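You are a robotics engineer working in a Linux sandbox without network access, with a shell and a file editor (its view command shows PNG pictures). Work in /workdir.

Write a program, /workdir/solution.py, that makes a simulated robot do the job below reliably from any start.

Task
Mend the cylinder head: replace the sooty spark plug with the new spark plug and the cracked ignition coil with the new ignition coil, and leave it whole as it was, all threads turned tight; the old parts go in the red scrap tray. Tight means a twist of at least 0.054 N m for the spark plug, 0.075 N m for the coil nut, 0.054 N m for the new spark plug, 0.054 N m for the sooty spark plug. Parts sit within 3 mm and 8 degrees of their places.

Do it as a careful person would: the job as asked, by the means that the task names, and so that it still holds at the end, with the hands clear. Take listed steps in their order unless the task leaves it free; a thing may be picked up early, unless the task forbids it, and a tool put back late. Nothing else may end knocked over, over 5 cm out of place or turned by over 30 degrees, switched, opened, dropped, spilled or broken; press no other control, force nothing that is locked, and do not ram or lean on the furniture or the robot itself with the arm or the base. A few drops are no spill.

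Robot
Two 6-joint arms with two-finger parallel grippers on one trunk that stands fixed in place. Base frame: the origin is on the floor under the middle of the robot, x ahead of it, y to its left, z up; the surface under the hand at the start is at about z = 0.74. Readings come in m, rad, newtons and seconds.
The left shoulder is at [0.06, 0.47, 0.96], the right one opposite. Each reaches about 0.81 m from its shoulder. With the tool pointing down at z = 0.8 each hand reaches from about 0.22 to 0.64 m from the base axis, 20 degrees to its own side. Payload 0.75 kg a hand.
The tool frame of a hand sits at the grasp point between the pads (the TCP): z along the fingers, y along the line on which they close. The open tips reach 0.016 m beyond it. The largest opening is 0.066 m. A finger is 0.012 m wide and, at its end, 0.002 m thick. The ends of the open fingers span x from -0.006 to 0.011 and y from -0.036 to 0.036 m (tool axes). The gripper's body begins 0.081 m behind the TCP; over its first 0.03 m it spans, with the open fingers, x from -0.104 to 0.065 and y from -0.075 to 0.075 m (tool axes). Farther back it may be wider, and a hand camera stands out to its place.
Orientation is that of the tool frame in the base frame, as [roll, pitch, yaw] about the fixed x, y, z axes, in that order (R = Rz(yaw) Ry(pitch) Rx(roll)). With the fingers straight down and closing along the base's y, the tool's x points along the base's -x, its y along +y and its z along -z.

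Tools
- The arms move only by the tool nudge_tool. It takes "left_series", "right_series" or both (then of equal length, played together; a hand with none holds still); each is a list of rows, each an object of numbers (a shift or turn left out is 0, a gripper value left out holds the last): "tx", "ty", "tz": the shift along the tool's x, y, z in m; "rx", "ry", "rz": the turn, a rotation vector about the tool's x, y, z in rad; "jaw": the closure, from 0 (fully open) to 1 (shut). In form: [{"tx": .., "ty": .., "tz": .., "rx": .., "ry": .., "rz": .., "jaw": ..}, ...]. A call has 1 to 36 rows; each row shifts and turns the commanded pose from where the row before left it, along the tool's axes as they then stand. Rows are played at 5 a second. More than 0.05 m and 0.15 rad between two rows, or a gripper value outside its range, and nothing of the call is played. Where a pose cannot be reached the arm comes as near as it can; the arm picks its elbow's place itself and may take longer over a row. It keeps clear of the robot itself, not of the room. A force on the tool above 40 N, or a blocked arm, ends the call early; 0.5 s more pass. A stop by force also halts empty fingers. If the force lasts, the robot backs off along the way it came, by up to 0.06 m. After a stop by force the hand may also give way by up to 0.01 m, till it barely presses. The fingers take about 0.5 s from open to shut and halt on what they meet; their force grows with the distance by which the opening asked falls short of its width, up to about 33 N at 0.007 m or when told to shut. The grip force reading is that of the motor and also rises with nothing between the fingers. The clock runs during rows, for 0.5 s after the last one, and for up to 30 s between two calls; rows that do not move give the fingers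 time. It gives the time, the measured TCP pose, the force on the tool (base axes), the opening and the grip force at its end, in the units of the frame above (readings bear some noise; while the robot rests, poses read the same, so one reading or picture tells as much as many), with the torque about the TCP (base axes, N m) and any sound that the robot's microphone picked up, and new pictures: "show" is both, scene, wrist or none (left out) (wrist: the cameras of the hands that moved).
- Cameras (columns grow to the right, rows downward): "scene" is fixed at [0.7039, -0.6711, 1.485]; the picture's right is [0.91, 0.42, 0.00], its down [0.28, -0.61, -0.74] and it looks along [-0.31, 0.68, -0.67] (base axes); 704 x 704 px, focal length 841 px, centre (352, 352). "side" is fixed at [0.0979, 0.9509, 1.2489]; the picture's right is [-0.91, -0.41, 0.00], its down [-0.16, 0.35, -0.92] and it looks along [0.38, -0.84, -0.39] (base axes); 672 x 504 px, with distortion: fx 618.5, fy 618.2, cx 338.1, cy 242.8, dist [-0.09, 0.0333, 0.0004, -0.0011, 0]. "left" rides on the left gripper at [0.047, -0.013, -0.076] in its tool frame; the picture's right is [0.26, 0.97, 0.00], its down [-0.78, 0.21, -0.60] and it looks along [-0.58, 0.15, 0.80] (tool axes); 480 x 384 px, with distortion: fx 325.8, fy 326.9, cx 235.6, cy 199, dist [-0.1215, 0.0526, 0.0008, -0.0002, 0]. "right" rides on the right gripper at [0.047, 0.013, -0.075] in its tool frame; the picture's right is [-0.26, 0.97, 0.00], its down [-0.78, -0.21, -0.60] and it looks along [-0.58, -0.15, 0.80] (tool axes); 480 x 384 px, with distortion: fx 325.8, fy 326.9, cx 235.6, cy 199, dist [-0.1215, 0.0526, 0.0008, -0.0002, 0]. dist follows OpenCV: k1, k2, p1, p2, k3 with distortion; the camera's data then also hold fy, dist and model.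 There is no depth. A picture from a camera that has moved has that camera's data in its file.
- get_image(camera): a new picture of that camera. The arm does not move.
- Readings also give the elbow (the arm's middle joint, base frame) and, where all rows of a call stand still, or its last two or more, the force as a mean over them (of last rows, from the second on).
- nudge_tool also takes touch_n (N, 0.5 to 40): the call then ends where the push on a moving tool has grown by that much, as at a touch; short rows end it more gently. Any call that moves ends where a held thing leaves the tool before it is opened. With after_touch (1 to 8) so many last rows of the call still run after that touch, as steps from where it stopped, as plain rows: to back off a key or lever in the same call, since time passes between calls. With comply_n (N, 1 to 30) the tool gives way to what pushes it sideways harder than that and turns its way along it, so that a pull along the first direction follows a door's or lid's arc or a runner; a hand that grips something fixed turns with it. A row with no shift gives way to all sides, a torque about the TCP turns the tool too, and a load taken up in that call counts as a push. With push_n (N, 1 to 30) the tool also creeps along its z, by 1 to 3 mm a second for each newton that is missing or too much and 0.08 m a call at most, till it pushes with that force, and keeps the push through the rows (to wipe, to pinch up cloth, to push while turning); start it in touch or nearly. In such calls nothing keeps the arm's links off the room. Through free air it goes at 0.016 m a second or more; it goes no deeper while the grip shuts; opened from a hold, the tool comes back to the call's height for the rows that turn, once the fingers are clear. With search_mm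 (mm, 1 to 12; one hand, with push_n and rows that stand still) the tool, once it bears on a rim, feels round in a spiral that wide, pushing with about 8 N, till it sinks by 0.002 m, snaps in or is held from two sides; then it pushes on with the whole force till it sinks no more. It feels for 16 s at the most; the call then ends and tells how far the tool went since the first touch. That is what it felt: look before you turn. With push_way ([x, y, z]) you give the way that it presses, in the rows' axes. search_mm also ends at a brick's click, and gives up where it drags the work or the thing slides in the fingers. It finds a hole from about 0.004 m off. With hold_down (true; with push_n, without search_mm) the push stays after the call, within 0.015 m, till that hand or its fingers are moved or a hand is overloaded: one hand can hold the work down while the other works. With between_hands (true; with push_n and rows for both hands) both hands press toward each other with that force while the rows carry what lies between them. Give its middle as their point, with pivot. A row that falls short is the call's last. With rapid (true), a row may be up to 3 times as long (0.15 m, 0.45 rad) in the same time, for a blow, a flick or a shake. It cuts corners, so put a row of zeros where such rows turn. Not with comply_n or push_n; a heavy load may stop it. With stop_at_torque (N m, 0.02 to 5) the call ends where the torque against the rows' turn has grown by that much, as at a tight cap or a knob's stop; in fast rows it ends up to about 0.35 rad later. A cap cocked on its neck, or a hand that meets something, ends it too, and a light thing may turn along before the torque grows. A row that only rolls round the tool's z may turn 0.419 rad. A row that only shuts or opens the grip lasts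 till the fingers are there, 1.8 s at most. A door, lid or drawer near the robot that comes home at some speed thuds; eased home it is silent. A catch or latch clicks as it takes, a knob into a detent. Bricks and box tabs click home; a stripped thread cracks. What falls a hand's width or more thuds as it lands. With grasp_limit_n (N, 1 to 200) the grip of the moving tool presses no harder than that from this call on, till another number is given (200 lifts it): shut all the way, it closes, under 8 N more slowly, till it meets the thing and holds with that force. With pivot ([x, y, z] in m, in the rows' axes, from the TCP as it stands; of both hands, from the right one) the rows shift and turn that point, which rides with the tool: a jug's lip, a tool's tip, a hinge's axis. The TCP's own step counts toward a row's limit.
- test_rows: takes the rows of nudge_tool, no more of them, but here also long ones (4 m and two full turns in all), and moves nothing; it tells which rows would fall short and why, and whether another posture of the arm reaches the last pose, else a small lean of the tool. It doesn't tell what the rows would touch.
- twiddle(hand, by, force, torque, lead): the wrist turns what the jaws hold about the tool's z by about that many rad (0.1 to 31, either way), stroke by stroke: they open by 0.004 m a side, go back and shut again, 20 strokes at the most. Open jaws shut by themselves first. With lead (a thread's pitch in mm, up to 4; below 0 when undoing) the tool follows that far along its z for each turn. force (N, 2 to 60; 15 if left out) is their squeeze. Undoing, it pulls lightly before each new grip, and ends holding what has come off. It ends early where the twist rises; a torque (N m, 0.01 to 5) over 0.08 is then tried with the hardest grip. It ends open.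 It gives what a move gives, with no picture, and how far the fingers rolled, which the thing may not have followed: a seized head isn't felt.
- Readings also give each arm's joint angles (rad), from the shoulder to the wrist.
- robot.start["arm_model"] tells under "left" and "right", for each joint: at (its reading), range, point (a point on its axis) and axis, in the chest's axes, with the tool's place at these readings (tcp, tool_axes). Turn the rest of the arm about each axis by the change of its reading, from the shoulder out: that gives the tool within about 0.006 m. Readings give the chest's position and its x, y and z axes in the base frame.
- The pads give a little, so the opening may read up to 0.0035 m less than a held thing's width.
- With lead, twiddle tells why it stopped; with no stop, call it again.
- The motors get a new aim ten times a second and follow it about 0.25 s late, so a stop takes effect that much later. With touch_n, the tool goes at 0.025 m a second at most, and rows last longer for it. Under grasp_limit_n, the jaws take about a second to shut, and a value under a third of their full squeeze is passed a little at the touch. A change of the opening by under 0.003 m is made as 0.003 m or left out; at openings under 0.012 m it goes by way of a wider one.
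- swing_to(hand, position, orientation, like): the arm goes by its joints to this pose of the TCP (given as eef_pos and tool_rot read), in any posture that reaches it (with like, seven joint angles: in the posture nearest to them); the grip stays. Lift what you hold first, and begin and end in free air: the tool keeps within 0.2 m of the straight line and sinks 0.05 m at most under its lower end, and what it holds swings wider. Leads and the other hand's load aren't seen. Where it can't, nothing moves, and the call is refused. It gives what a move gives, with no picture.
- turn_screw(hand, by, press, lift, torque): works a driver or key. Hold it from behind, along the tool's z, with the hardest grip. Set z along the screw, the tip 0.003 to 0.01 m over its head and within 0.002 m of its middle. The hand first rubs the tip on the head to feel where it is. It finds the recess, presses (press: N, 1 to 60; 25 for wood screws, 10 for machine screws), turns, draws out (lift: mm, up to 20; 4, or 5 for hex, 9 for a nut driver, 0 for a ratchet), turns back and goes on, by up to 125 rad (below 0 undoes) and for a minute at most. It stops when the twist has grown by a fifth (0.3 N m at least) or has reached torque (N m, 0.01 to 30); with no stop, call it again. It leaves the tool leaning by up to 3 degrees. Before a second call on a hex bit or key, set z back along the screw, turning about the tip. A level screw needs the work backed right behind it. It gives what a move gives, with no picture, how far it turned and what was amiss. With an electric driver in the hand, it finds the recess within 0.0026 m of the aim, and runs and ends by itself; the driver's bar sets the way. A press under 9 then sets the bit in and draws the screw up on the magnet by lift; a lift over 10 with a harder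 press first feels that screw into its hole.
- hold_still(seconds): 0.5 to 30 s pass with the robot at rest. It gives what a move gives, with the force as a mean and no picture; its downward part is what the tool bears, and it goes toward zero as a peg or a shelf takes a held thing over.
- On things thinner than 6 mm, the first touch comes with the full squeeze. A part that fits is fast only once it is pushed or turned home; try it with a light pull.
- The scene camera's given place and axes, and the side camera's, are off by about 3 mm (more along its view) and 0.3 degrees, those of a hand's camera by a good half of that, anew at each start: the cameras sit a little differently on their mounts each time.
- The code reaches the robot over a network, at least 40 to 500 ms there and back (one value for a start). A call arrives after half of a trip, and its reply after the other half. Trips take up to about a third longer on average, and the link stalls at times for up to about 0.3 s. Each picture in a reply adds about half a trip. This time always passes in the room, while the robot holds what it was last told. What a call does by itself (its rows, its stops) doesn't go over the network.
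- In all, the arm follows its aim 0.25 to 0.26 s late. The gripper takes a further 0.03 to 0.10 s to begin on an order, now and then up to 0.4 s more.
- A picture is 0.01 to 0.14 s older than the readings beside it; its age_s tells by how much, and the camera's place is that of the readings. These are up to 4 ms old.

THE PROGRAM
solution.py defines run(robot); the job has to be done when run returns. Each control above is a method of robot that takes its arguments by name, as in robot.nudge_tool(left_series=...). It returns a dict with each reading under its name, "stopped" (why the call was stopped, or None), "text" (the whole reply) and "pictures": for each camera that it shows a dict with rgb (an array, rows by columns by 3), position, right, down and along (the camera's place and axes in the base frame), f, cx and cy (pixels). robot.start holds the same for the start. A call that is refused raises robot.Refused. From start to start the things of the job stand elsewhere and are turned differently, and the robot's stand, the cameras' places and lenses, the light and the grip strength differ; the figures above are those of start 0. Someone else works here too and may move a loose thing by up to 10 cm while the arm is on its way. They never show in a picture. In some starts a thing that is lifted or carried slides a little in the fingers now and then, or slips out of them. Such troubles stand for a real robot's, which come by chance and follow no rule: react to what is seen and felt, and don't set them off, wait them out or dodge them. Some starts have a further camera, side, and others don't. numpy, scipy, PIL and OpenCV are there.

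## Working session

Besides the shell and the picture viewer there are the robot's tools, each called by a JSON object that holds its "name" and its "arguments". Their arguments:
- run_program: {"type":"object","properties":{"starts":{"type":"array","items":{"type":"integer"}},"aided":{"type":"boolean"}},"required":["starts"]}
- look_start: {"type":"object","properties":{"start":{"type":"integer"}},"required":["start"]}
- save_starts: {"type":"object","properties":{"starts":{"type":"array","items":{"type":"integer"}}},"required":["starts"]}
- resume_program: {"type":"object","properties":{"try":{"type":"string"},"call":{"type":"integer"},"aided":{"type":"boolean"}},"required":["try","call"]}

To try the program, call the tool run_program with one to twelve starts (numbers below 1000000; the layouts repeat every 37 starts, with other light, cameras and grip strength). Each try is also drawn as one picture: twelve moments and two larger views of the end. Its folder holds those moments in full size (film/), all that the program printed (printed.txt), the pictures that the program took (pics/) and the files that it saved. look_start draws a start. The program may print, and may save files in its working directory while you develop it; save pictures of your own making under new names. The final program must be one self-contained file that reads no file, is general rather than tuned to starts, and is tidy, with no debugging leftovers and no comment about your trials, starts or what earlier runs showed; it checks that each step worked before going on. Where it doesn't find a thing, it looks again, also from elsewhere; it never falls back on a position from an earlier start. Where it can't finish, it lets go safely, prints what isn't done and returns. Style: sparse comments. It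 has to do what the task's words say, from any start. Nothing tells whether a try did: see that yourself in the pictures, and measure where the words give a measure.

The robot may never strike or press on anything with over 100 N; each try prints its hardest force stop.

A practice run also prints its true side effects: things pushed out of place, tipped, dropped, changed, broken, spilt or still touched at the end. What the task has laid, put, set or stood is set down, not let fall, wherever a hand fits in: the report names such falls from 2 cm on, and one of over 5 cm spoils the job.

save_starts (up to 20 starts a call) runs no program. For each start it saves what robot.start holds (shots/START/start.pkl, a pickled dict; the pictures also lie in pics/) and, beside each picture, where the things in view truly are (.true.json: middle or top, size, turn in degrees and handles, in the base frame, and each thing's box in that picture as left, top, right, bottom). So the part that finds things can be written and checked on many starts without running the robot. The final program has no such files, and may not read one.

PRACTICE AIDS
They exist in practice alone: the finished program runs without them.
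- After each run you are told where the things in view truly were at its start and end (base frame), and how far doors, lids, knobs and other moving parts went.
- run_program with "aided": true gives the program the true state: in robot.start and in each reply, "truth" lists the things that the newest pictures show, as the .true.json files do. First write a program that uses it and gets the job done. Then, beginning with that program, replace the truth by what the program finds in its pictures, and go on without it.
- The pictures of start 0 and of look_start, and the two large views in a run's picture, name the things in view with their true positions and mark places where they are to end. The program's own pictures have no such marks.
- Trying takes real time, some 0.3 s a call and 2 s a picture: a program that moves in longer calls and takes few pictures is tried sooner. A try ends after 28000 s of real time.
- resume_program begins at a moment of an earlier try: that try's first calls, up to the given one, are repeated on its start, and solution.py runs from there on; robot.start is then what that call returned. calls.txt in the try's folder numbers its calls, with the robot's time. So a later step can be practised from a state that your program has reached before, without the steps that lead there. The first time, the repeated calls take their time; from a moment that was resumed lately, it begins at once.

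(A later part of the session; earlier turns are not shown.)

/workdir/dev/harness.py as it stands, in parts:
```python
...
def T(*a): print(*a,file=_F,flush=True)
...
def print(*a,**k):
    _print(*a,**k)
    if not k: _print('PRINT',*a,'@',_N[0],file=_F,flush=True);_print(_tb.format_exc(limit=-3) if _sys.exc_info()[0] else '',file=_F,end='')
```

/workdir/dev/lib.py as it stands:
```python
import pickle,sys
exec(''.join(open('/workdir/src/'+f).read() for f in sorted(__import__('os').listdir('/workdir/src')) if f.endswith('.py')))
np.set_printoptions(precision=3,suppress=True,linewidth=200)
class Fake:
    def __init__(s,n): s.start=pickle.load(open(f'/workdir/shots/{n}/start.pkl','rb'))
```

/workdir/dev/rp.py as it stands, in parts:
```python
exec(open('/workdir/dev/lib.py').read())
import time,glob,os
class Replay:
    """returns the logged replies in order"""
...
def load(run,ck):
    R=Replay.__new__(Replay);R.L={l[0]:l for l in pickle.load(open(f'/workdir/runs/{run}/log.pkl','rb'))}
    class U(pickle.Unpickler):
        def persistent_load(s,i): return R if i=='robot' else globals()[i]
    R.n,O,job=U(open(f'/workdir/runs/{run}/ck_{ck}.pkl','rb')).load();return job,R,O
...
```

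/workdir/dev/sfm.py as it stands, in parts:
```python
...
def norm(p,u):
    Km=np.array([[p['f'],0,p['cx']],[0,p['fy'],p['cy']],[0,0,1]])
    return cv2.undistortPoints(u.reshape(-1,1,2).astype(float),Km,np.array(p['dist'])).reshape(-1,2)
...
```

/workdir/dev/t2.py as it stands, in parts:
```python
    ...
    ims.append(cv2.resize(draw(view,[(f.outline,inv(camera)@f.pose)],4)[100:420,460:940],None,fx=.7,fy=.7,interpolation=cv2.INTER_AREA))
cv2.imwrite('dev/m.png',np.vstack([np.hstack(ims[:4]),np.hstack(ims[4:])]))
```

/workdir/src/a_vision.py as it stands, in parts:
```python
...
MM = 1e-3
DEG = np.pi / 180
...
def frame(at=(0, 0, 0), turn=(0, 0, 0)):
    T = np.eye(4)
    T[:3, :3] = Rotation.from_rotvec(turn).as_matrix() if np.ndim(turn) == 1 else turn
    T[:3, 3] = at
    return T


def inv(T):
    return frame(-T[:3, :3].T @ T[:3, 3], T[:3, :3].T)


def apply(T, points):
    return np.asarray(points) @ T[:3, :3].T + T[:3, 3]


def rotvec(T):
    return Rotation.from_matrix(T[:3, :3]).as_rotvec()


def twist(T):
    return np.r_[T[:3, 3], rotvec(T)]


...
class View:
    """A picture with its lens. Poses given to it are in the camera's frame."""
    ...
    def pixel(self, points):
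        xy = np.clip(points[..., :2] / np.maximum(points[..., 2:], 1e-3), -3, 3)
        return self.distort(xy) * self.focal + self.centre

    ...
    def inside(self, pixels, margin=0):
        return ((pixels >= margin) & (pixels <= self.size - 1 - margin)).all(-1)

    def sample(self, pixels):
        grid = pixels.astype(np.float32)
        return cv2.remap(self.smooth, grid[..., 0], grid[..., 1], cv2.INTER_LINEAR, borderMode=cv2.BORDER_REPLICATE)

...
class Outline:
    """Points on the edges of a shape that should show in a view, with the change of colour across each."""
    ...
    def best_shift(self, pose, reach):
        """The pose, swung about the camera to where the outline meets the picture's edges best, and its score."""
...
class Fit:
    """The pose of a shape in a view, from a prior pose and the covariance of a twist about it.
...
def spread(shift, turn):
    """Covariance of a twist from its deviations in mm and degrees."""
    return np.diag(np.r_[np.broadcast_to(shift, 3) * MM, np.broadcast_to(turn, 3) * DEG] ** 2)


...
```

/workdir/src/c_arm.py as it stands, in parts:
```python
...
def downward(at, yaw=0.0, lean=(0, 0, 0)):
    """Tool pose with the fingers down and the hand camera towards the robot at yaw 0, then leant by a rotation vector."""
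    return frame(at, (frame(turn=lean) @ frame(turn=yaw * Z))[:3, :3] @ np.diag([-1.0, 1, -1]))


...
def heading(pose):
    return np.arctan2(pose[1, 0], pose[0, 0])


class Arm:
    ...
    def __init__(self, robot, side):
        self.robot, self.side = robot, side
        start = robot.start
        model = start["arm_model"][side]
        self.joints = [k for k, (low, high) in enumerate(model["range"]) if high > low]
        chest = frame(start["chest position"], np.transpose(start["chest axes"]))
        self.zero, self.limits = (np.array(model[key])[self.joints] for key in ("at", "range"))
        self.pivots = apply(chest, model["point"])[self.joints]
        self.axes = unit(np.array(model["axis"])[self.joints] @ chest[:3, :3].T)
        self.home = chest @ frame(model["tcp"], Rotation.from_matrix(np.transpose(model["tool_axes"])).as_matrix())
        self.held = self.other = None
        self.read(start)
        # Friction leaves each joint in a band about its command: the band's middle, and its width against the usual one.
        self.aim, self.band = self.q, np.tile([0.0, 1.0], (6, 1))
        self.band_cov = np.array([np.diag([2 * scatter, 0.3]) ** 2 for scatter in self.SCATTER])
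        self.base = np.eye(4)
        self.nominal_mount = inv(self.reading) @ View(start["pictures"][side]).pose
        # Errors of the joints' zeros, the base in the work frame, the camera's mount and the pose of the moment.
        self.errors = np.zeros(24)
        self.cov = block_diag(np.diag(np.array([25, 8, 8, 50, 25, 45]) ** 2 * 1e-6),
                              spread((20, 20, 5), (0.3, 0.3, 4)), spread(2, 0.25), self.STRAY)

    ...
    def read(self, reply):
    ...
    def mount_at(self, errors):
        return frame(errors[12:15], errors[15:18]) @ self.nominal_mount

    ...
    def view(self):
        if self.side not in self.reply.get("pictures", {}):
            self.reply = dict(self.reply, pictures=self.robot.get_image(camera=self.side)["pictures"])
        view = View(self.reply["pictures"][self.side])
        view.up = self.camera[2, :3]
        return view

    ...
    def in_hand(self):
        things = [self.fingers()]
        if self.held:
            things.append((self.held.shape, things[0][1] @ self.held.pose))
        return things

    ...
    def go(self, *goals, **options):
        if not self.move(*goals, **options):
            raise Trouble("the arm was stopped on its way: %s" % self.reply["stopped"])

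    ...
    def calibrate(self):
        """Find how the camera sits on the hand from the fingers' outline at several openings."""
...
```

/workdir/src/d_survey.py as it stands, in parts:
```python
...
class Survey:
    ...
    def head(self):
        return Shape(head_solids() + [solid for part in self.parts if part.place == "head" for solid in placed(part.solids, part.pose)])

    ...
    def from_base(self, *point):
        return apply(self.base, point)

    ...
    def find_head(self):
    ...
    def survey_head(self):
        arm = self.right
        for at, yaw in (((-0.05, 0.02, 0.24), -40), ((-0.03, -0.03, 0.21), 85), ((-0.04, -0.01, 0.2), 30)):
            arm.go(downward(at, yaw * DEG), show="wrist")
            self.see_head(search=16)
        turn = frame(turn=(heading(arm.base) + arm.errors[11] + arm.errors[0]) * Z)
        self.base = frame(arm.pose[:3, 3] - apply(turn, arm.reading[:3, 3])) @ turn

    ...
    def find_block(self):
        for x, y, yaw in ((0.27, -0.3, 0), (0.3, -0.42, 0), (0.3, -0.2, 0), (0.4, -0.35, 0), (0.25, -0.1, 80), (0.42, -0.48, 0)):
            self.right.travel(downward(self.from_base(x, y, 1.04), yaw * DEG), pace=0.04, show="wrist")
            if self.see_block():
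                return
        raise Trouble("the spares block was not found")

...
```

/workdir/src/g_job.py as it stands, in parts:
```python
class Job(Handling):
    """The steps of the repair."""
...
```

```bash
cd /workdir && cat > dev/t6.py <<'E'
exec(open('/workdir/dev/rp.py').read())
R=Replay('015_start105');j=Job(R);j.find_head();j.survey_head();j.find_block();a=j.left;a.calibrate();a.base=j.base
print(j.right.errors[:12],j.base[:3,3],heading(j.base)/DEG)
a.go(downward(j.from_base(.33,.2,1.02),-60*DEG),pace=.04,show='wrist');v=a.view();prior=inv(a.camera);H=j.head()
for roll in(-9,-6,-3,0,3,6,9):
    t=time.time();P=frame(turn=roll*DEG*Z)@prior;o=Outline(v,H,P,a.in_hand());S,sc=o.best_shift(P,60)
    f=Fit(v,H,prior,spread(40,6),a.in_hand(),start=S,reach=12)
    print(roll,round(sc,2),rotvec(S@inv(P))/DEG,round(f.quality,2),twist(inv(a.pose)@inv(f.pose)@inv(a.mount_at(a.errors)))/([MM]*3+[DEG]*3),round(time.time()-t,1))
E
python3 dev/t6.py
```

```text
[ 0.086  0.009  0.022  0.031 -0.054  0.019  0.021 -0.047  0.009 -0.005  0.006 -0.066] [-0.381  0.158 -0.731] -2.8360763635341044
-9 0.12 [0.653 0.336 0.137] 0.19 [ 2.459 -1.253  3.299 -4.052 -0.129  5.685] 0.3
-6 0.17 [-0.327 -0.002 -0.087] 0.22 [ 2.478  8.228  6.989 -2.214 -0.209  5.883] 0.3
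-3 0.16 [ 0.294 -5.601  0.535] 0.22 [ 5.436 12.897  2.836 -5.811 -0.348 -0.23 ] 0.3
0 0.22 [-0.667  0.677 -0.193] 0.3 [-8.066  0.322  1.194  3.453  2.407 -1.124] 0.3
3 0.29 [-1.341  1.019 -0.339] 0.73 [  5.238 -14.741   7.06    4.937  -1.003  -6.841] 0.3
6 0.43 [-1.685  1.366 -0.387] 0.72 [  5.088 -14.811   6.841   4.939  -0.95   -6.874] 0.3
9 0.62 [-2.369  1.371 -0.48 ] 0.74 [  5.022 -14.831   6.89    4.948  -0.944  -6.894] 0.3
```

```bash
cd /workdir && cat > dev/st.py <<'E'
import sys,re,glob,numpy as np
for d in sorted(glob.glob(f'/workdir/runs/{sys.argv[1]}_*')):
    t=open(d+'/trace.txt').read();print('==',d.split('/')[-1],' '.join(f'{a}:{b}' for a,b in re.findall(r'CHECKPOINT (\w+) (\d+)',t)),'| survey',*re.findall(r'survey_head.*\n.*\n +fit\d+ n\d+ q([\d.]+)',t))
    tr=re.findall(r'trim (\d) miss \[(.*?)\] ([\d.]+)',t)
    if not tr: continue
    n=np.array([int(x[0]) for x in tr]);m=np.array([[float(v) for v in x[1].split()] for x in tr])
    q=np.array([float(x) for x in re.findall(r'fit[56]\d n\d+ q([\d.]+)',t)])
    print(' trims',np.bincount(n,minlength=7),'miss',np.abs(m).max(0),'tilt',max(float(x[2]) for x in tr),'headq<.5:',(q<.5).sum(),'/',len(q),'| lowered',*re.findall(r'lowered (.*)',t),'| h',*re.findall(r'height_of .* (\S+)',t))
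    H=re.findall(r'in hand .* by \[(.*?)\] (\w+)',t)
    print(' held',*['U' if s=='UNSEEN' else '%.0f/%.0f'%(np.linalg.norm(np.array(v.split(),float)[:3]),np.linalg.norm(np.array(v.split(),float)[3:])) for v,s in H],'| foot',*re.findall(r'footprint .* ([\d.]+)\n',t))
    print(' seat',*[x for x in re.findall(r'feel_seat .* T(-?[\d.]+)',t) if float(x)>.05],'| push',*[a.split()[-1]+('*' if 'snap' in b else '') for a,b in re.findall(r'push_coil .* F\[(.*?)\](.*)',t)])
E
python3 dev/st.py 015
```

```text
== 015_start100 a:18 b:72 c:101 d:155 e:198 f:218 g:294 | survey 0.77 0.71 0.75
 trims [16 20 11  4  1  0  1] miss [1.1 1.  3.9] tilt 1.4 headq<.5: 0 / 52 | lowered -0.0 -1.8 -0.3 10.5 -0.7 0.4 | h None 0.1 0.1
 held 1/1 1/1 U 1/0 U 6/1 2/0 9/0 1/0 1/0 | foot 1.16 1.14 0.42 0.71 0.62 0.74 0.59 0.87 0.40
 seat 0.14 0.11 0.16 0.12 0.13 0.14 | push -1 0 0 0 10 25* 2 0
== 015_start101 a:18 b:67 c:96 d:143 e:191 f:214 g:272 | survey 0.74 0.71 0.75
 trims [24 14  8  2  2  0  0] miss [0.8 1.  3. ] tilt 1.6 headq<.5: 0 / 52 | lowered 1.6 -3.9 -2.5 -1.1 -0.4 -0.1 | h None 0.3 0.7
 held 1/5 4/1 3/1 U U 1/1 1/0 6/1 0/0 1/0 0/0 | foot 1.19 1.14 0.75 0.71 0.66 0.76 0.56
 seat 0.07 0.11 0.12 0.11 0.12 0.09 0.14 0.15 0.15 | push -1 -1 -1 0 0 -1 11 23* -1 -2
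== 015_start102 a:18 b:74 c:103 d:156 e:204 f:232 g:289 | survey 0.75 0.70 0.73
 trims [19 14  8  5  3  1  1] miss [0.8 0.9 2.3] tilt 1.6 headq<.5: 0 / 53 | lowered -0.3 -1.1 -1.2 -1.0 -0.3 0.8 | h -0.6 -0.1 -0.3
 held 1/0 1/1 1/1 2/2 4/2 0/0 0/0 1/0 0/0 0/1 1/4 | foot 1.28 1.18 0.56 0.68 0.62 0.72 0.62
 seat 0.13 0.12 0.09 0.09 0.09 0.09 0.11 0.14 0.15 | push -1 -2 0 -1 2 2 14 28* -4 2
== 015_start103 a:18 b:66 c:93 d:142 e:182 f:205 g:264 | survey 0.74 0.69 0.71
 trims [20 17  8  3  2  0  0] miss [0.8 0.9 2.9] tilt 1.6 headq<.5: 0 / 52 | lowered -0.3 0.4 -1.6 -0.8 -0.7 0.1 | h None 0.0 0.2
 held 1/1 1/1 2/2 1/1 U 1/1 0/0 1/0 0/0 1/1 1/1 | foot 1.26 1.18 0.57 0.73 0.65 0.76 0.63
 seat 0.09 0.08 0.13 0.13 0.08 0.1 0.2 | push -1 0 0 0 5 24* 0 -1
== 015_start104 a:18 b:80 c:105 d:158 e:206 f:229 g:278 | survey 0.73 0.72 0.76
 trims [23 14  8  3  1  0  2] miss [0.8 0.9 3.5] tilt 1.9 headq<.5: 0 / 54 | lowered -0.3 -1.5 -2.4 -1.2 -0.5 -0.2 | h None 0.3 -0.1
 held 0/1 1/1 2/3 2/0 U 1/1 1/1 0/1 0/0 0/0 1/1 0/0 | foot 1.25 1.25 0.70 0.59 0.69 0.62
 seat 0.07 0.13 0.08 0.07 0.07 0.13 0.1 0.14 0.14 | push -1 1 0 -1 1 9 25* 4 1
== 015_start105  | survey 0.74 0.70 0.71
== 015_start106 a:18 b:76 c:104 d:159 e:206 f:228 g:284 | survey 0.73 0.71 0.71
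 trims [17 20  5  6  1  1  1] miss [1.4 0.9 3.2] tilt 1.7 headq<.5: 0 / 53 | lowered -0.2 -1.0 -2.8 -0.2 3.0 -0.0 | h None 0.2 -0.1
 held 1/0 1/1 3/2 1/0 U 0/1 0/0 1/1 0/0 0/1 0/1 | foot 1.19 1.04 0.69 0.62 0.76 0.58
 seat 0.14 0.11 0.18 0.07 0.07 0.11 0.11 0.12 0.13 0.11 0.33 | push -1 -1 0 0 9 23* 2 0
== 015_start107 a:18 b:71 c:104 d:164 e:223 f:252 g:308 | survey 0.74 0.73 0.73
 trims [ 8 23 10  5  1  1  3] miss [1.1 0.9 3.3] tilt 1.8 headq<.5: 1 / 55 | lowered -0.8 -1.1 -0.4 -1.3 -0.3 0.4 | h None 0.2 -0.1
 held 1/4 1/1 U 0/0 4/1 1/1 1/1 1/0 1/1 0/0 0/0 0/1 0/1 | foot 0.98 1.24 0.74 0.64 0.75 0.65
 seat 0.09 0.09 0.12 0.1 0.12 0.14 0.1 0.12 0.11 0.16 0.13 | push -2 -1 -2 -1 -1 9 25* -2 -1
== 015_start108 a:18 b:72 c:99 d:156 e:201 f:226 g:282 | survey 0.73 0.69 0.72
 trims [15 21  5  3  2  3  1] miss [1.  1.2 3. ] tilt 1.8 headq<.5: 0 / 52 | lowered -0.1 0.1 -0.6 -0.5 -0.8 0.0 | h None -0.3 -0.2
 held 1/1 1/1 1/2 1/0 U 0/0 1/0 0/1 0/0 1/1 1/0 | foot 1.25 1.19 0.64 0.58 0.70 0.53
 seat 0.09 0.09 0.11 0.08 0.15 0.16 | push -2 -1 0 -1 -1 4 11 26* -3 0
== 015_start109 a:18 b:69 c:101 d:149 e:200 f:224 g:279 | survey 0.75 0.72 0.77
 trims [12 23  9  4  1  1  0] miss [0.8 1.3 2.5] tilt 1.4 headq<.5: 1 / 52 | lowered 0.6 -1.2 -3.9 -1.0 -0.8 0.1 | h 0.1 0.6 0.7
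 held 2/1 U U 1/0 U 0/1 1/0 2/1 0/0 3/1 0/1 | foot 1.05 0.99 0.67 0.62 0.76 0.61
 seat 0.08 0.16 0.1 0.08 0.09 0.08 0.13 0.09 0.24 | push -2 -1 0 0 0 7 21* -1 -2
== 015_start110 a:18 b:68 c:95 d:146 e:188 f:209 | survey 0.74 0.73 0.76
 trims [19 10  5  3  1  0  0] miss [0.9 1.  2.6] tilt 1.1 headq<.5: 1 / 41 | lowered -0.5 -1.3 -1.6 -0.8 -0.5 | h -0.8 -0.1
 held 1/0 1/1 3/2 1/0 U 0/0 1/1 1/1 0/1 | foot 1.22 1.23 0.79 0.72 0.68 0.72 0.65 0.85 0.99 0.78 0.91 0.76 0.93 0.80 0.91 0.79 0.95 0.74 0.92
 seat 0.07 0.08 0.1 | push -1 -1 -1 -1 3 10 29* 0 0
== 015_start111 a:18 b:70 c:97 d:146 e:195 f:260 g:316 | survey 0.73 0.69 0.71
 trims [21 19  6  2  2  1  3] miss [0.9 1.  3.1] tilt 1.5 headq<.5: 0 / 54 | lowered -0.8 -4.2 -3.6 0.3 -3.9 -0.6 -0.2 | h None None -0.1 0.1
 held 0/1 1/1 2/2 1/0 U 1/0 1/0 1/1 6/0 0/0 0/0 1/1 1/1 | foot 1.25 1.24 0.66 0.72 0.58 0.70 0.65 0.40 0.60
 seat 0.08 0.16 0.13 0.16 0.13 0.15 | push 0 -2 0 -1 -1 7 24* 2 0
```

```bash
cd /workdir && python3 - <<'E'
import re,glob
for d in sorted(glob.glob('runs/015_*')):
    t=open(d+'/trace.txt').read()
    if 'CHECKPOINT e' not in t: continue
    u=t[t.index('CHECKPOINT d'):t.index('CHECKPOINT e')];y=None;out=[];tot=0;pr=None
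    for l in u.split('\n'):
        if not l.startswith('#'): continue
        m=re.search(r'NSP<(\S+) y(-?\d+)',l);dy=0
        if m:
            ny=int(m[2]);dy=0 if y is None else (y-ny+20)%360-20;y=ny
        r=re.search(r' r(-?[\d.]+)',l)
        if 'feel_seat' in l:
            dr=(float(r[1])-pr)*57.3;out.append(f"{dr:.0f}>{dy}:{re.search(r' T(-?[0-9.]+)',l)[1][1:]}")
        if r: pr=float(r[1])
    print(d[-3:],re.findall(r'feel_seat.* g([\d.]+)',u)[-1],*out[-8:])
E
python3 - <<'E'
import pickle
L=pickle.load(open('/workdir/runs/015_start104/log.pkl','rb'))
print([t for t in L[-1][3]['truth'] if 'plug' in t['name']][:3]);print(L[-1][3]['text'])
for s in range(100,112):
    L=pickle.load(open(f'/workdir/runs/015_start{s}/log.pkl','rb'));print(s,max(l[3].get('right_gripper_force',0) for l in L),end='; ')
E
```

```text
100 8.9 49>50:.04 50>51:.0 49>49:.14 15>6:.11 15>0:.16
101 9.0 50>50:.07 15>16:.0 49>32:.11 15>0:.12 15>0:.05 50>0:.11 15>0:.12 15>0:.09
102 9.0 50>50:.04 50>51:.03 49>46:.13 15>0:.12 15>0:.09
103 9.0 49>50:.02 50>51:.02 49>49:.09 15>5:.08 14>0:.13
104 9.0 49>50:.02 50>51:.02 50>43:.07 14>0:.13 15>0:.08
106 9.0 49>49:.04 50>50:.04 49>44:.14 15>0:.11 15>0:.18
107 8.9 14>0:.05 50>0:.12 15>0:.1 16>0:.02 39>-3:.12 48>3:.14 15>0:.1 15>0:.12
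108 8.8 49>50:.05 50>50:.01 50>49:.09 15>1:.09 14>8:.11
109 8.9 49>49:0.01 50>50:.08 15>15:0.02 49>39:.16 15>0:.1 15>0:.08
110 9.0 49>49:.03 50>51:.01 49>50:.07 15>6:.08 15>0:.1
111 9.0 49>50:.04 50>49:.04 49>46:.08 15>6:.16 15>0:.13
[{'name': 'spark plug', 'centre': [0.433, 0.077, 0.834], 'size': [0.016, 0.015, 0.072], 'yaw': -90.0, 'tilt': 0, 'foot_top_z': [0.798, 0.87]}, {'name': 'spark plug', 'centre': [0.433, -0.005, 0.834], 'size': [0.016, 0.015, 0.072], 'yaw': -90.0, 'tilt': 0, 'foot_top_z': [0.798, 0.87]}, {'name': 'new spark plug', 'centre': [0.433, -0.087, 0.834], 'size': [0.016, 0.015, 0.072], 'yaw': -66.0, 'tilt': 0, 'foot_top_z': [0.798, 0.87]}]
time_s: 739.9
left_eef_pos: [0.3342, 0.4405, 1.0622]
left_tool_rot: [-3.106, 0.009, 2.773]
left_wrist_force: [0.4, -0.1, 0.5]
left_ft_torque: [-0.05, -0.02, 0.0]
left_finger_gap: 0.0375
left_gripper_force: 0.1
left_joint angles: [0.082, -0.274, 0.0, 1.855, 0.037, 1.564, -0.288]
left_elbow: [0.0359, 0.4721, 1.2649]
right_eef_pos: [0.3257, -0.4411, 1.058]
right_tool_rot: [3.135, -0.003, -2.876]
right_wrist_force: [0.0, -0.1, -0.9]
right_ft_torque: [-0.04, -0.06, -0.01]
right_finger_gap: 0.027
right_gripper_force: 0.0
right_joint angles: [0.105, -0.3, 0.0, 1.892, 0.007, 1.553, -0.162]
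right_elbow: [0.028, -0.473, 1.264]
right joints allow a turn about the tool's z of: [3.142, -2.793]
chest position: [-0.0001, -0.0001, 0.9599]
chest axes: [[1.0, 0.0, 0.0], [0.0, 1.0, 0.0], [0.0, 0.0, 1.0]]
100 33.8; 101 33.9; 102 33.8; 103 34.0; 104 33.9; 105 0.1; 106 33.7; 107 33.8; 108 33.6; 109 34.0; 110 33.8; 111 33.8; 
```

```bash
cd /workdir && python3 - <<'E'
import pickle,numpy as np
for s in range(100,112):
    if s==105: continue
    L=pickle.load(open(f'/workdir/runs/015_start{s}/log.pkl','rb'));T=open(f'/workdir/runs/015_start{s}/trace.txt').read()
    import re
    who={int(a):b for a,b in re.findall(r'#(\d+) \d+s R (\w+)',T)}
    d=int(re.search(r'CHECKPOINT d (\d+)',T)[1]);e=int(re.search(r'CHECKPOINT e (\d+)',T)[1]);c=int(re.search(r'CHECKPOINT c (\d+)',T)[1])
    def Y(l,n): 
        t=[t for t in l[3].get('truth',[]) if t['name']==n];return (t[0]['yaw'],round(t[0]['centre'][2]*1e3-834)) if t else None
    new=[(who.get(l[0]),Y(l,'new spark plug')) for l in L if d<l[0]<=e]
    st=[v for w,v in new if w=='start_thread']
    old=[(who.get(l[0]),Y(l,'sooty spark plug'),l[3].get('right_ft_torque',[0,0,0])[2],l[3].get('right_joint angles',[0]*7)[6]) for l in L if c<l[0]<=d]
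    o=[(v[0],round((r-p[3])*57.3)) for p,(w,v,t,r) in zip(old,old[1:]) if w=='strokes']
    print(s,'new: engage',*st[-4:-1],'final',new[-1][1],'| old',o[:2])
E
```

```text
100 new: engage (-76.0, 6) (-76.0, 6) final (-76.0, 0) | old [(-158.0, -300), (143.0, -300)]
101 new: engage (-81.0, 7) (-81.0, 6) (-81.0, 6) final (-81.0, 0) | old [(-164.0, -299), (136.0, -300)]
102 new: engage (-29.0, 6) (-29.0, 6) (-29.0, 6) final (-28.0, 0) | old [(-150.0, -299), (149.0, -299)]
103 new: engage (-7.0, 6) (-7.0, 6) (-7.0, 6) final (-6.0, 0) | old [(-151.0, -299), (145.0, -300)]
104 new: engage (-66.0, 9) (-66.0, 6) (-66.0, 6) final (-66.0, 0) | old [(-164.0, -299), (134.0, -299)]
106 new: engage (-58.0, 6) (-58.0, 6) final (-58.0, 0) | old [(-150.0, -300), (148.0, -299)]
107 new: engage (-74.0, 6) (-74.0, 6) (-74.0, 6) final (-73.0, 0) | old [(-150.0, -300), (147.0, -300)]
108 new: engage (-90.0, 6) (-90.0, 6) final (-90.0, 0) | old [(-152.0, -300), (146.0, -300)]
109 new: engage (-51.0, 6) (-51.0, 6) (-51.0, 6) final (-52.0, 0) | old [(-154.0, -300), (145.0, -299)]
110 new: engage (-57.0, 6) (-57.0, 6) (-57.0, 6) final (-57.0, 0) | old [(-162.0, -300), (136.0, -300)]
111 new: engage (-37.0, 6) (-37.0, 6) final (-37.0, 0) | old [(-150.0, -300), (148.0, -299)]
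```

```bash
cd /workdir && f(){ awk -v a=$2 -v b=$3 '/^#/{n=substr($1,2)+0} n>=a&&n<=b' runs/015_start$1/trace.txt | grep -v "^    at \|File\|~~\|\^\^\|^    [a-z].*[(=]\|trim \|Trace" | cut -c1-150; }; f 100 219 252; echo; f 111 199 232 | grep -v "fit[0-9]"
```

```text
#219 584s R pick  11r g66.0 F[-1 -1 -1] T-0.01
    fit3 n69 q0.82 d [-0.5  0.5  0.   0.   0.  -0.3]
    fit3 n69 q0.87 d [-0.1  0.5  2.4  0.7  0.9 -1.1]
    accept coil nut bench [ -22.8 -180.9    5.5] t0 h-172
#220 586s R reach_for  6r g24.8 F[-1  0 -1] T0.02
    fit3 n105 q0.79 d [ 0.2 -0.2  0.1 -0.   0.   2.8]
    fit3 n100 q0.84 d [ 0.7 -0.3  1.8  0.4  1.2  0.7]
    accept coil nut bench [ -23.  -180.7    5.6] t0 h-170
#221 588s R reach_for  4r g24.8 F[0 0 1] T0.04
#222 590s R reach_for  4r g24.8 F[-1  0  0] T-0.06
#223 592s R reach_for  8r g24.8 F[1 1 0] T0.01
#224 594s R reach_for  4r g24.8 F[-1  0  0] T-0.03
#225 595s R reach_for  4r g24.8 F[0 0 0] T0.0
#226 597s R reach_for  4r g24.8 F[2 1 0] T0.02
#227 598s R reach_for  4r g24.8 F[-1  0 -1] T-0.02
#228 600s R pick  1r g11.9 F[-1  0  0] T0.0
#229 602s R pick  9r g11.9 F[ 1  1 -1] T-0.01 CN<-22,-180,48 y68 t0>
#230 604s R carry_over  19r g0.0 F[ 0  0 -2] T-0.03 heard: thud stopped in row 5 (right hand): the held thing left the tool; the commanded pose is now
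PRINT Mishap: the coil nut slipped out of the fingers @ 230
<run_path>.Trouble: the coil nut slipped out of the fingers
#231 606s L recover  1r g37.6 F[1 0 0] T-0.01
#232 608s L recover  7r g37.6 F[-2 -2 -2] T0.0
#233 609s R recover  1r g15.8 F[0 0 0] T0.0
#234 611s R recover  7r g15.8 F[ 1  0 -1] T0.01
#235 613s L stand_by  5r g37.6 F[-2  0 -2] T-0.05
#236 615s R look_from  5r g66.0 F[1 0 0] T-0.04
    fit3 n76 q0.92 d [-1.3 -3.1 -2.  -0.1  0.1 -0.7]
    footprint [-129.5  -44.8    0. ] -15 0.87
    fit3 n75 q0.94 d [-5.  -3.1 -1.7 -0.   0.1  2.7]
    fit3 n70 q0.89 d [ 5.   2.5 -2.4  0.1 -0.2  2.6]
    spot coil nut [ -23.9 -181.1    0. ] 1.9s [[ -29.  -183.     4.5] t168 q0.92 n24]
#237 622s R look_from  8r g66.0 F[0 0 0] T0.02
    footprint [ 203.8 -312.9    0. ] 60 0.40
    spot coil nut [ -29.  -183.     4.5] 1.9s [[ -27.1 -181.6    5.3] t0 q0.84 n68]
    accept coil nut bench [ -27.1 -181.6    5.3] t0 h-168
#238 628s R pick  6r g66.0 F[-1  0  1] T0.02
    fit3 n72 q0.80 d [-0.1  0.1  0.   0.  -0.  -1.3]
    fit3 n73 q0.85 d [ 0.6 -0.   2.7  0.5  0.3 -1.9]
    accept coil nut bench [ -27.  -181.7    5.3] t0 h-170
#239 630s R reach_for  7r g25.1 F[-1  0  1] T-0.01
    fit3 n99 q0.81 d [ 0.1 -0.5  0.1  0.  -0.  -0.1]
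    fit3 n99 q0.86 d [ 0.8 -0.6  2.4  0.9  1.2 -0.8]
    accept coil nut bench [ -27.2 -181.2    5.4] t0 h-170
#240 632s R reach_for  4r g25.1 F[0 1 0] T-0.03
#241 634s R reach_for  4r g25.1 F[-1  0 -1] T0.01
#242 636s R reach_for  8r g25.1 F[0 0 1] T0.01
#243 638s R reach_for  4r g25.1 F[ 0  0 -1] T0.06
#244 640s R reach_for  4r g25.1 F[-2  0  0] T0.02
#245 641s R pick  1r g11.9 F[0 0 1] T0.03 CN<-25,-181,5 y70 t0>
#246 643s R pick  9r g11.9 F[ 0  0 -1] T0.01 CN<-27,-182,46 y70 t0>
#247 648s R carry_over  19r g11.9 F[ 2  0 -1] T0.0 CN<-29,-23,172 y126 t0>
    fit65 n899 q0.73 d [-0.  -0.4 -0.  -0.1  0.1  0.1]
    fit3 n97 q0.74 d [-1.   0.5  0.8 -0.  -0.3 -0.1]
    in hand [-0.5  0.2 20.4] [ 0.5 -0.2] by [-1.   0.5  0.8 -0.  -0.3 -0.1] seen
#248 651s R carry_over  5r g11.9 F[-1  0  0] T0.02 CN<-31,-23,159 y126 t0>
    fit65 n904 q0.71 d [ 0.2  0.  -0.1 -0.  -0.1  0. ]
    fit3 n96 q0.76 d [-0.4  0.1 -0.8  0.  -0.3 -0.1]
    in hand [-0.9  0.1 21.2] [ 0.1 -0.1] by [-0.4  0.1 -0.8  0.  -0.3 -0.1] seen
#249 654s R carry_over  4r g11.9 F[1 0 0] T-0.03 CN<-30,-22,159 y127 t1>
#250 655s R carry_over  4r g11.9 F[-1  0  0] T-0.02 CN<-31,-22,159 y126 t1>
#251 657s R carry_over  4r g11.9 F[1 0 0] T0.01 CN<-30,-22,159 y126 t1>
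#252 658s R carry_over  4r g11.9 F[ 0  0 -1] T0.0 CN<-30,-22,159 y127 t1>

#199 507s R reach_for  4r g53.8 F[0 0 0] T-0.04
#200 508s R reach_for  4r g53.8 F[0 0 0] T-0.02
#201 510s R reach_for  4r g53.8 F[0 0 0] T-0.01
#202 511s R reach_for  4r g53.8 F[ 0  0 -1] T0.0
#203 512s R pick  1r g29.4 F[0 0 0] T-0.03 NIC<-12,-230,39 y-82 t0>
#204 515s R pick  9r g29.4 F[ 0  0 -1] T0.02 NIC<-15,-232,80 y-82 t1> SB<-13,-200,14 y-83 t0>
#205 519s R carry_over  18r g0.0 F[-3 -2  0] T0.0 heard: thud stopped in row 14 (right hand): the held thing left the tool; the commanded pose is now 
PRINT Mishap: the new ignition coil slipped out of the fingers @ 205
<run_path>.Trouble: the new ignition coil slipped out of the fingers
#206 520s L recover  1r g38.4 F[0 0 0] T0.01
#207 522s L recover  8r g38.4 F[-2  0 -2] T0.01
#208 523s R recover  1r g16.0 F[2 2 1] T0.0
#209 525s R recover  8r g16.0 F[-3 -3 -2] T-0.03
#210 526s L stand_by  4r g38.4 F[-2  1 -1] T0.0
#211 528s R look_from  5r g65.7 F[1 1 0] T0.0
    footprint [216.8 -87.7   0. ] 50 0.40
    height_of new ignition coil None
#212 533s R look_from  7r g65.7 F[-3 -2 -2] T0.02
    spot new ignition coil [-6.6 -6.2 68.2] 10.5s [[ -18.1 -221.6   41.9] t90 q0.88 n99] [[  6.9 -12.8 135.7] t76 q0.18 n86]
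#213 547s R look_from  12r g65.7 F[1 0 1] T0.02
    spot new ignition coil [ -18.1 -221.6   41.9] 6.1s [[ -18.9 -220.4   42. ] t88 q0.60 n218]
    accept new ignition coil bench [ -18.9 -220.4   42. ] t88 h-180
#214 560s R pick  24r g65.7 F[-1  1  0] T0.03
    accept new ignition coil bench [ -19.2 -220.9   42. ] t90 h180
#215 562s R reach_for  8r g60.9 F[ 2  0 -1] T0.01
    accept new ignition coil bench [ -19.  -221.1   42.1] t91 h180
#216 564s R reach_for  4r g60.9 F[1 1 0] T-0.06
#217 566s R reach_for  8r g60.9 F[-1  0  0] T-0.01
#218 568s R pick  1r g49.3 F[1 0 1] T-0.01 NIC<-16,-220,43 y179 t90>
#219 570s R pick  9r g49.3 F[-1  0 -2] T0.02 NIC<-19,-222,83 y178 t90>
#220 576s R put_down  24r g49.3 F[-2  0 -2] T0.01 NIC<14,-345,122 y-89 t2>
    in hand [13.7 -6.8  4.3] [49.8  0.7] by [ 0.3 -0.2 -0.7  0.3 -0.5 -0.1] seen
#221 580s R put_down  7r g49.3 F[-2  1 -1] T0.0 NIC<17,-344,69 y-89 t2>
#222 583s R put_down  10r g49.3 F[-4  1  0] T0.02 NIC<17,-344,46 y-89 t2>
#223 584s R put_down  5r g49.3 F[-1  0  0] T0.03 NIC<17,-345,43 y-89 t1>
#224 586s R put_down  4r g49.3 F[-1  0  0] T0.07 NIC<17,-345,40 y-89 t1>
#225 588s R put_down  5r g49.3 F[-2  0  0] T-0.01 NIC<16,-345,37 y-89 t1>
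#226 589s R put_down  4r g49.3 F[-5  1  3] T0.01 NIC<16,-344,34 y-89 t1>
#227 591s R put_down  5r g49.3 F[-4  0  9] T0.06 NIC<17,-344,34 y-89 t2>
    lowered -3.9
#228 591s R put_down  1r g49.3 F[ 1 -1  2] T0.09
#229 592s R put_down  1r g65.3 F[-2  0  1] T0.04 NIC<16,-344,34 y-89 t0>
    accept new ignition coil bench [  12.6 -346.1   35.4] t0 h-145
#230 595s R put_down  8r g65.3 F[-3  1  0] T0.02 NIC<17,-344,33 y-89 t0>
#231 599s R look_from  18r rapid=True g65.3 F[2 0 0] T-0.03
    spot new ignition coil [  12.6 -346.1    0. ] 8.4s [[  12.4 -347.1   33.1] t0 q0.96 n120] [[  32.7 -503.    19.4] t65 q0.24 n103]
#232 610s R look_from  7r g65.3 F[-2  0  0] T-0.02
    footprint [ -13.5 -207.6    0. ] 5 0.60
    spot new ignition coil [  12.4 -347.1   33.1] 6.9s [[  13.1 -346.8   32.7] t0 q0.92 n201]
    accept new ignition coil bench [  13.1 -346.7   32.7] t0 h-144
```

```bash
cd /workdir && cat > dev/t7.py <<'E'
exec(open('/workdir/dev/lib.py').read())
ims=[]
xs=np.arange(.8,.1,-.005);ys=np.arange(.9,-1.0,-.005)
G=np.stack([*np.meshgrid(xs,ys,indexing='ij'),np.full((len(xs),len(ys)),.74)],-1)
for n in range(0,37,2):
    if n==36: break
    P=Fake(n).start['pictures'];out=np.zeros(G.shape,np.float32)
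    for c in('scene','side'):
        if c not in P: continue
        v=View(P[c]);p=apply(inv(v.pose),G);u=v.pixel(p);im=v.sample(u)*(v.inside(u)&(p[...,2]>0))[...,None];out=np.maximum(out,im) if c=='side' else im
    out=(255*(out[...,::-1]/255)**.7).astype(np.uint8).copy()
    cv2.rectangle(out,(int((.9-.1)/.005),int((.8-.46)/.005)),(int((.9+.6)/.005),int((.8-.24)/.005)),(0,255,0),1);cv2.putText(out,str(n),(3,14),0,.5,(0,255,255),1);ims.append(out)
cv2.imwrite('dev/m.png',np.vstack([np.hstack(ims[i:i+3]) for i in range(0,18,3)]))
E
python3 dev/t7.py
```

```text
(no output)
```

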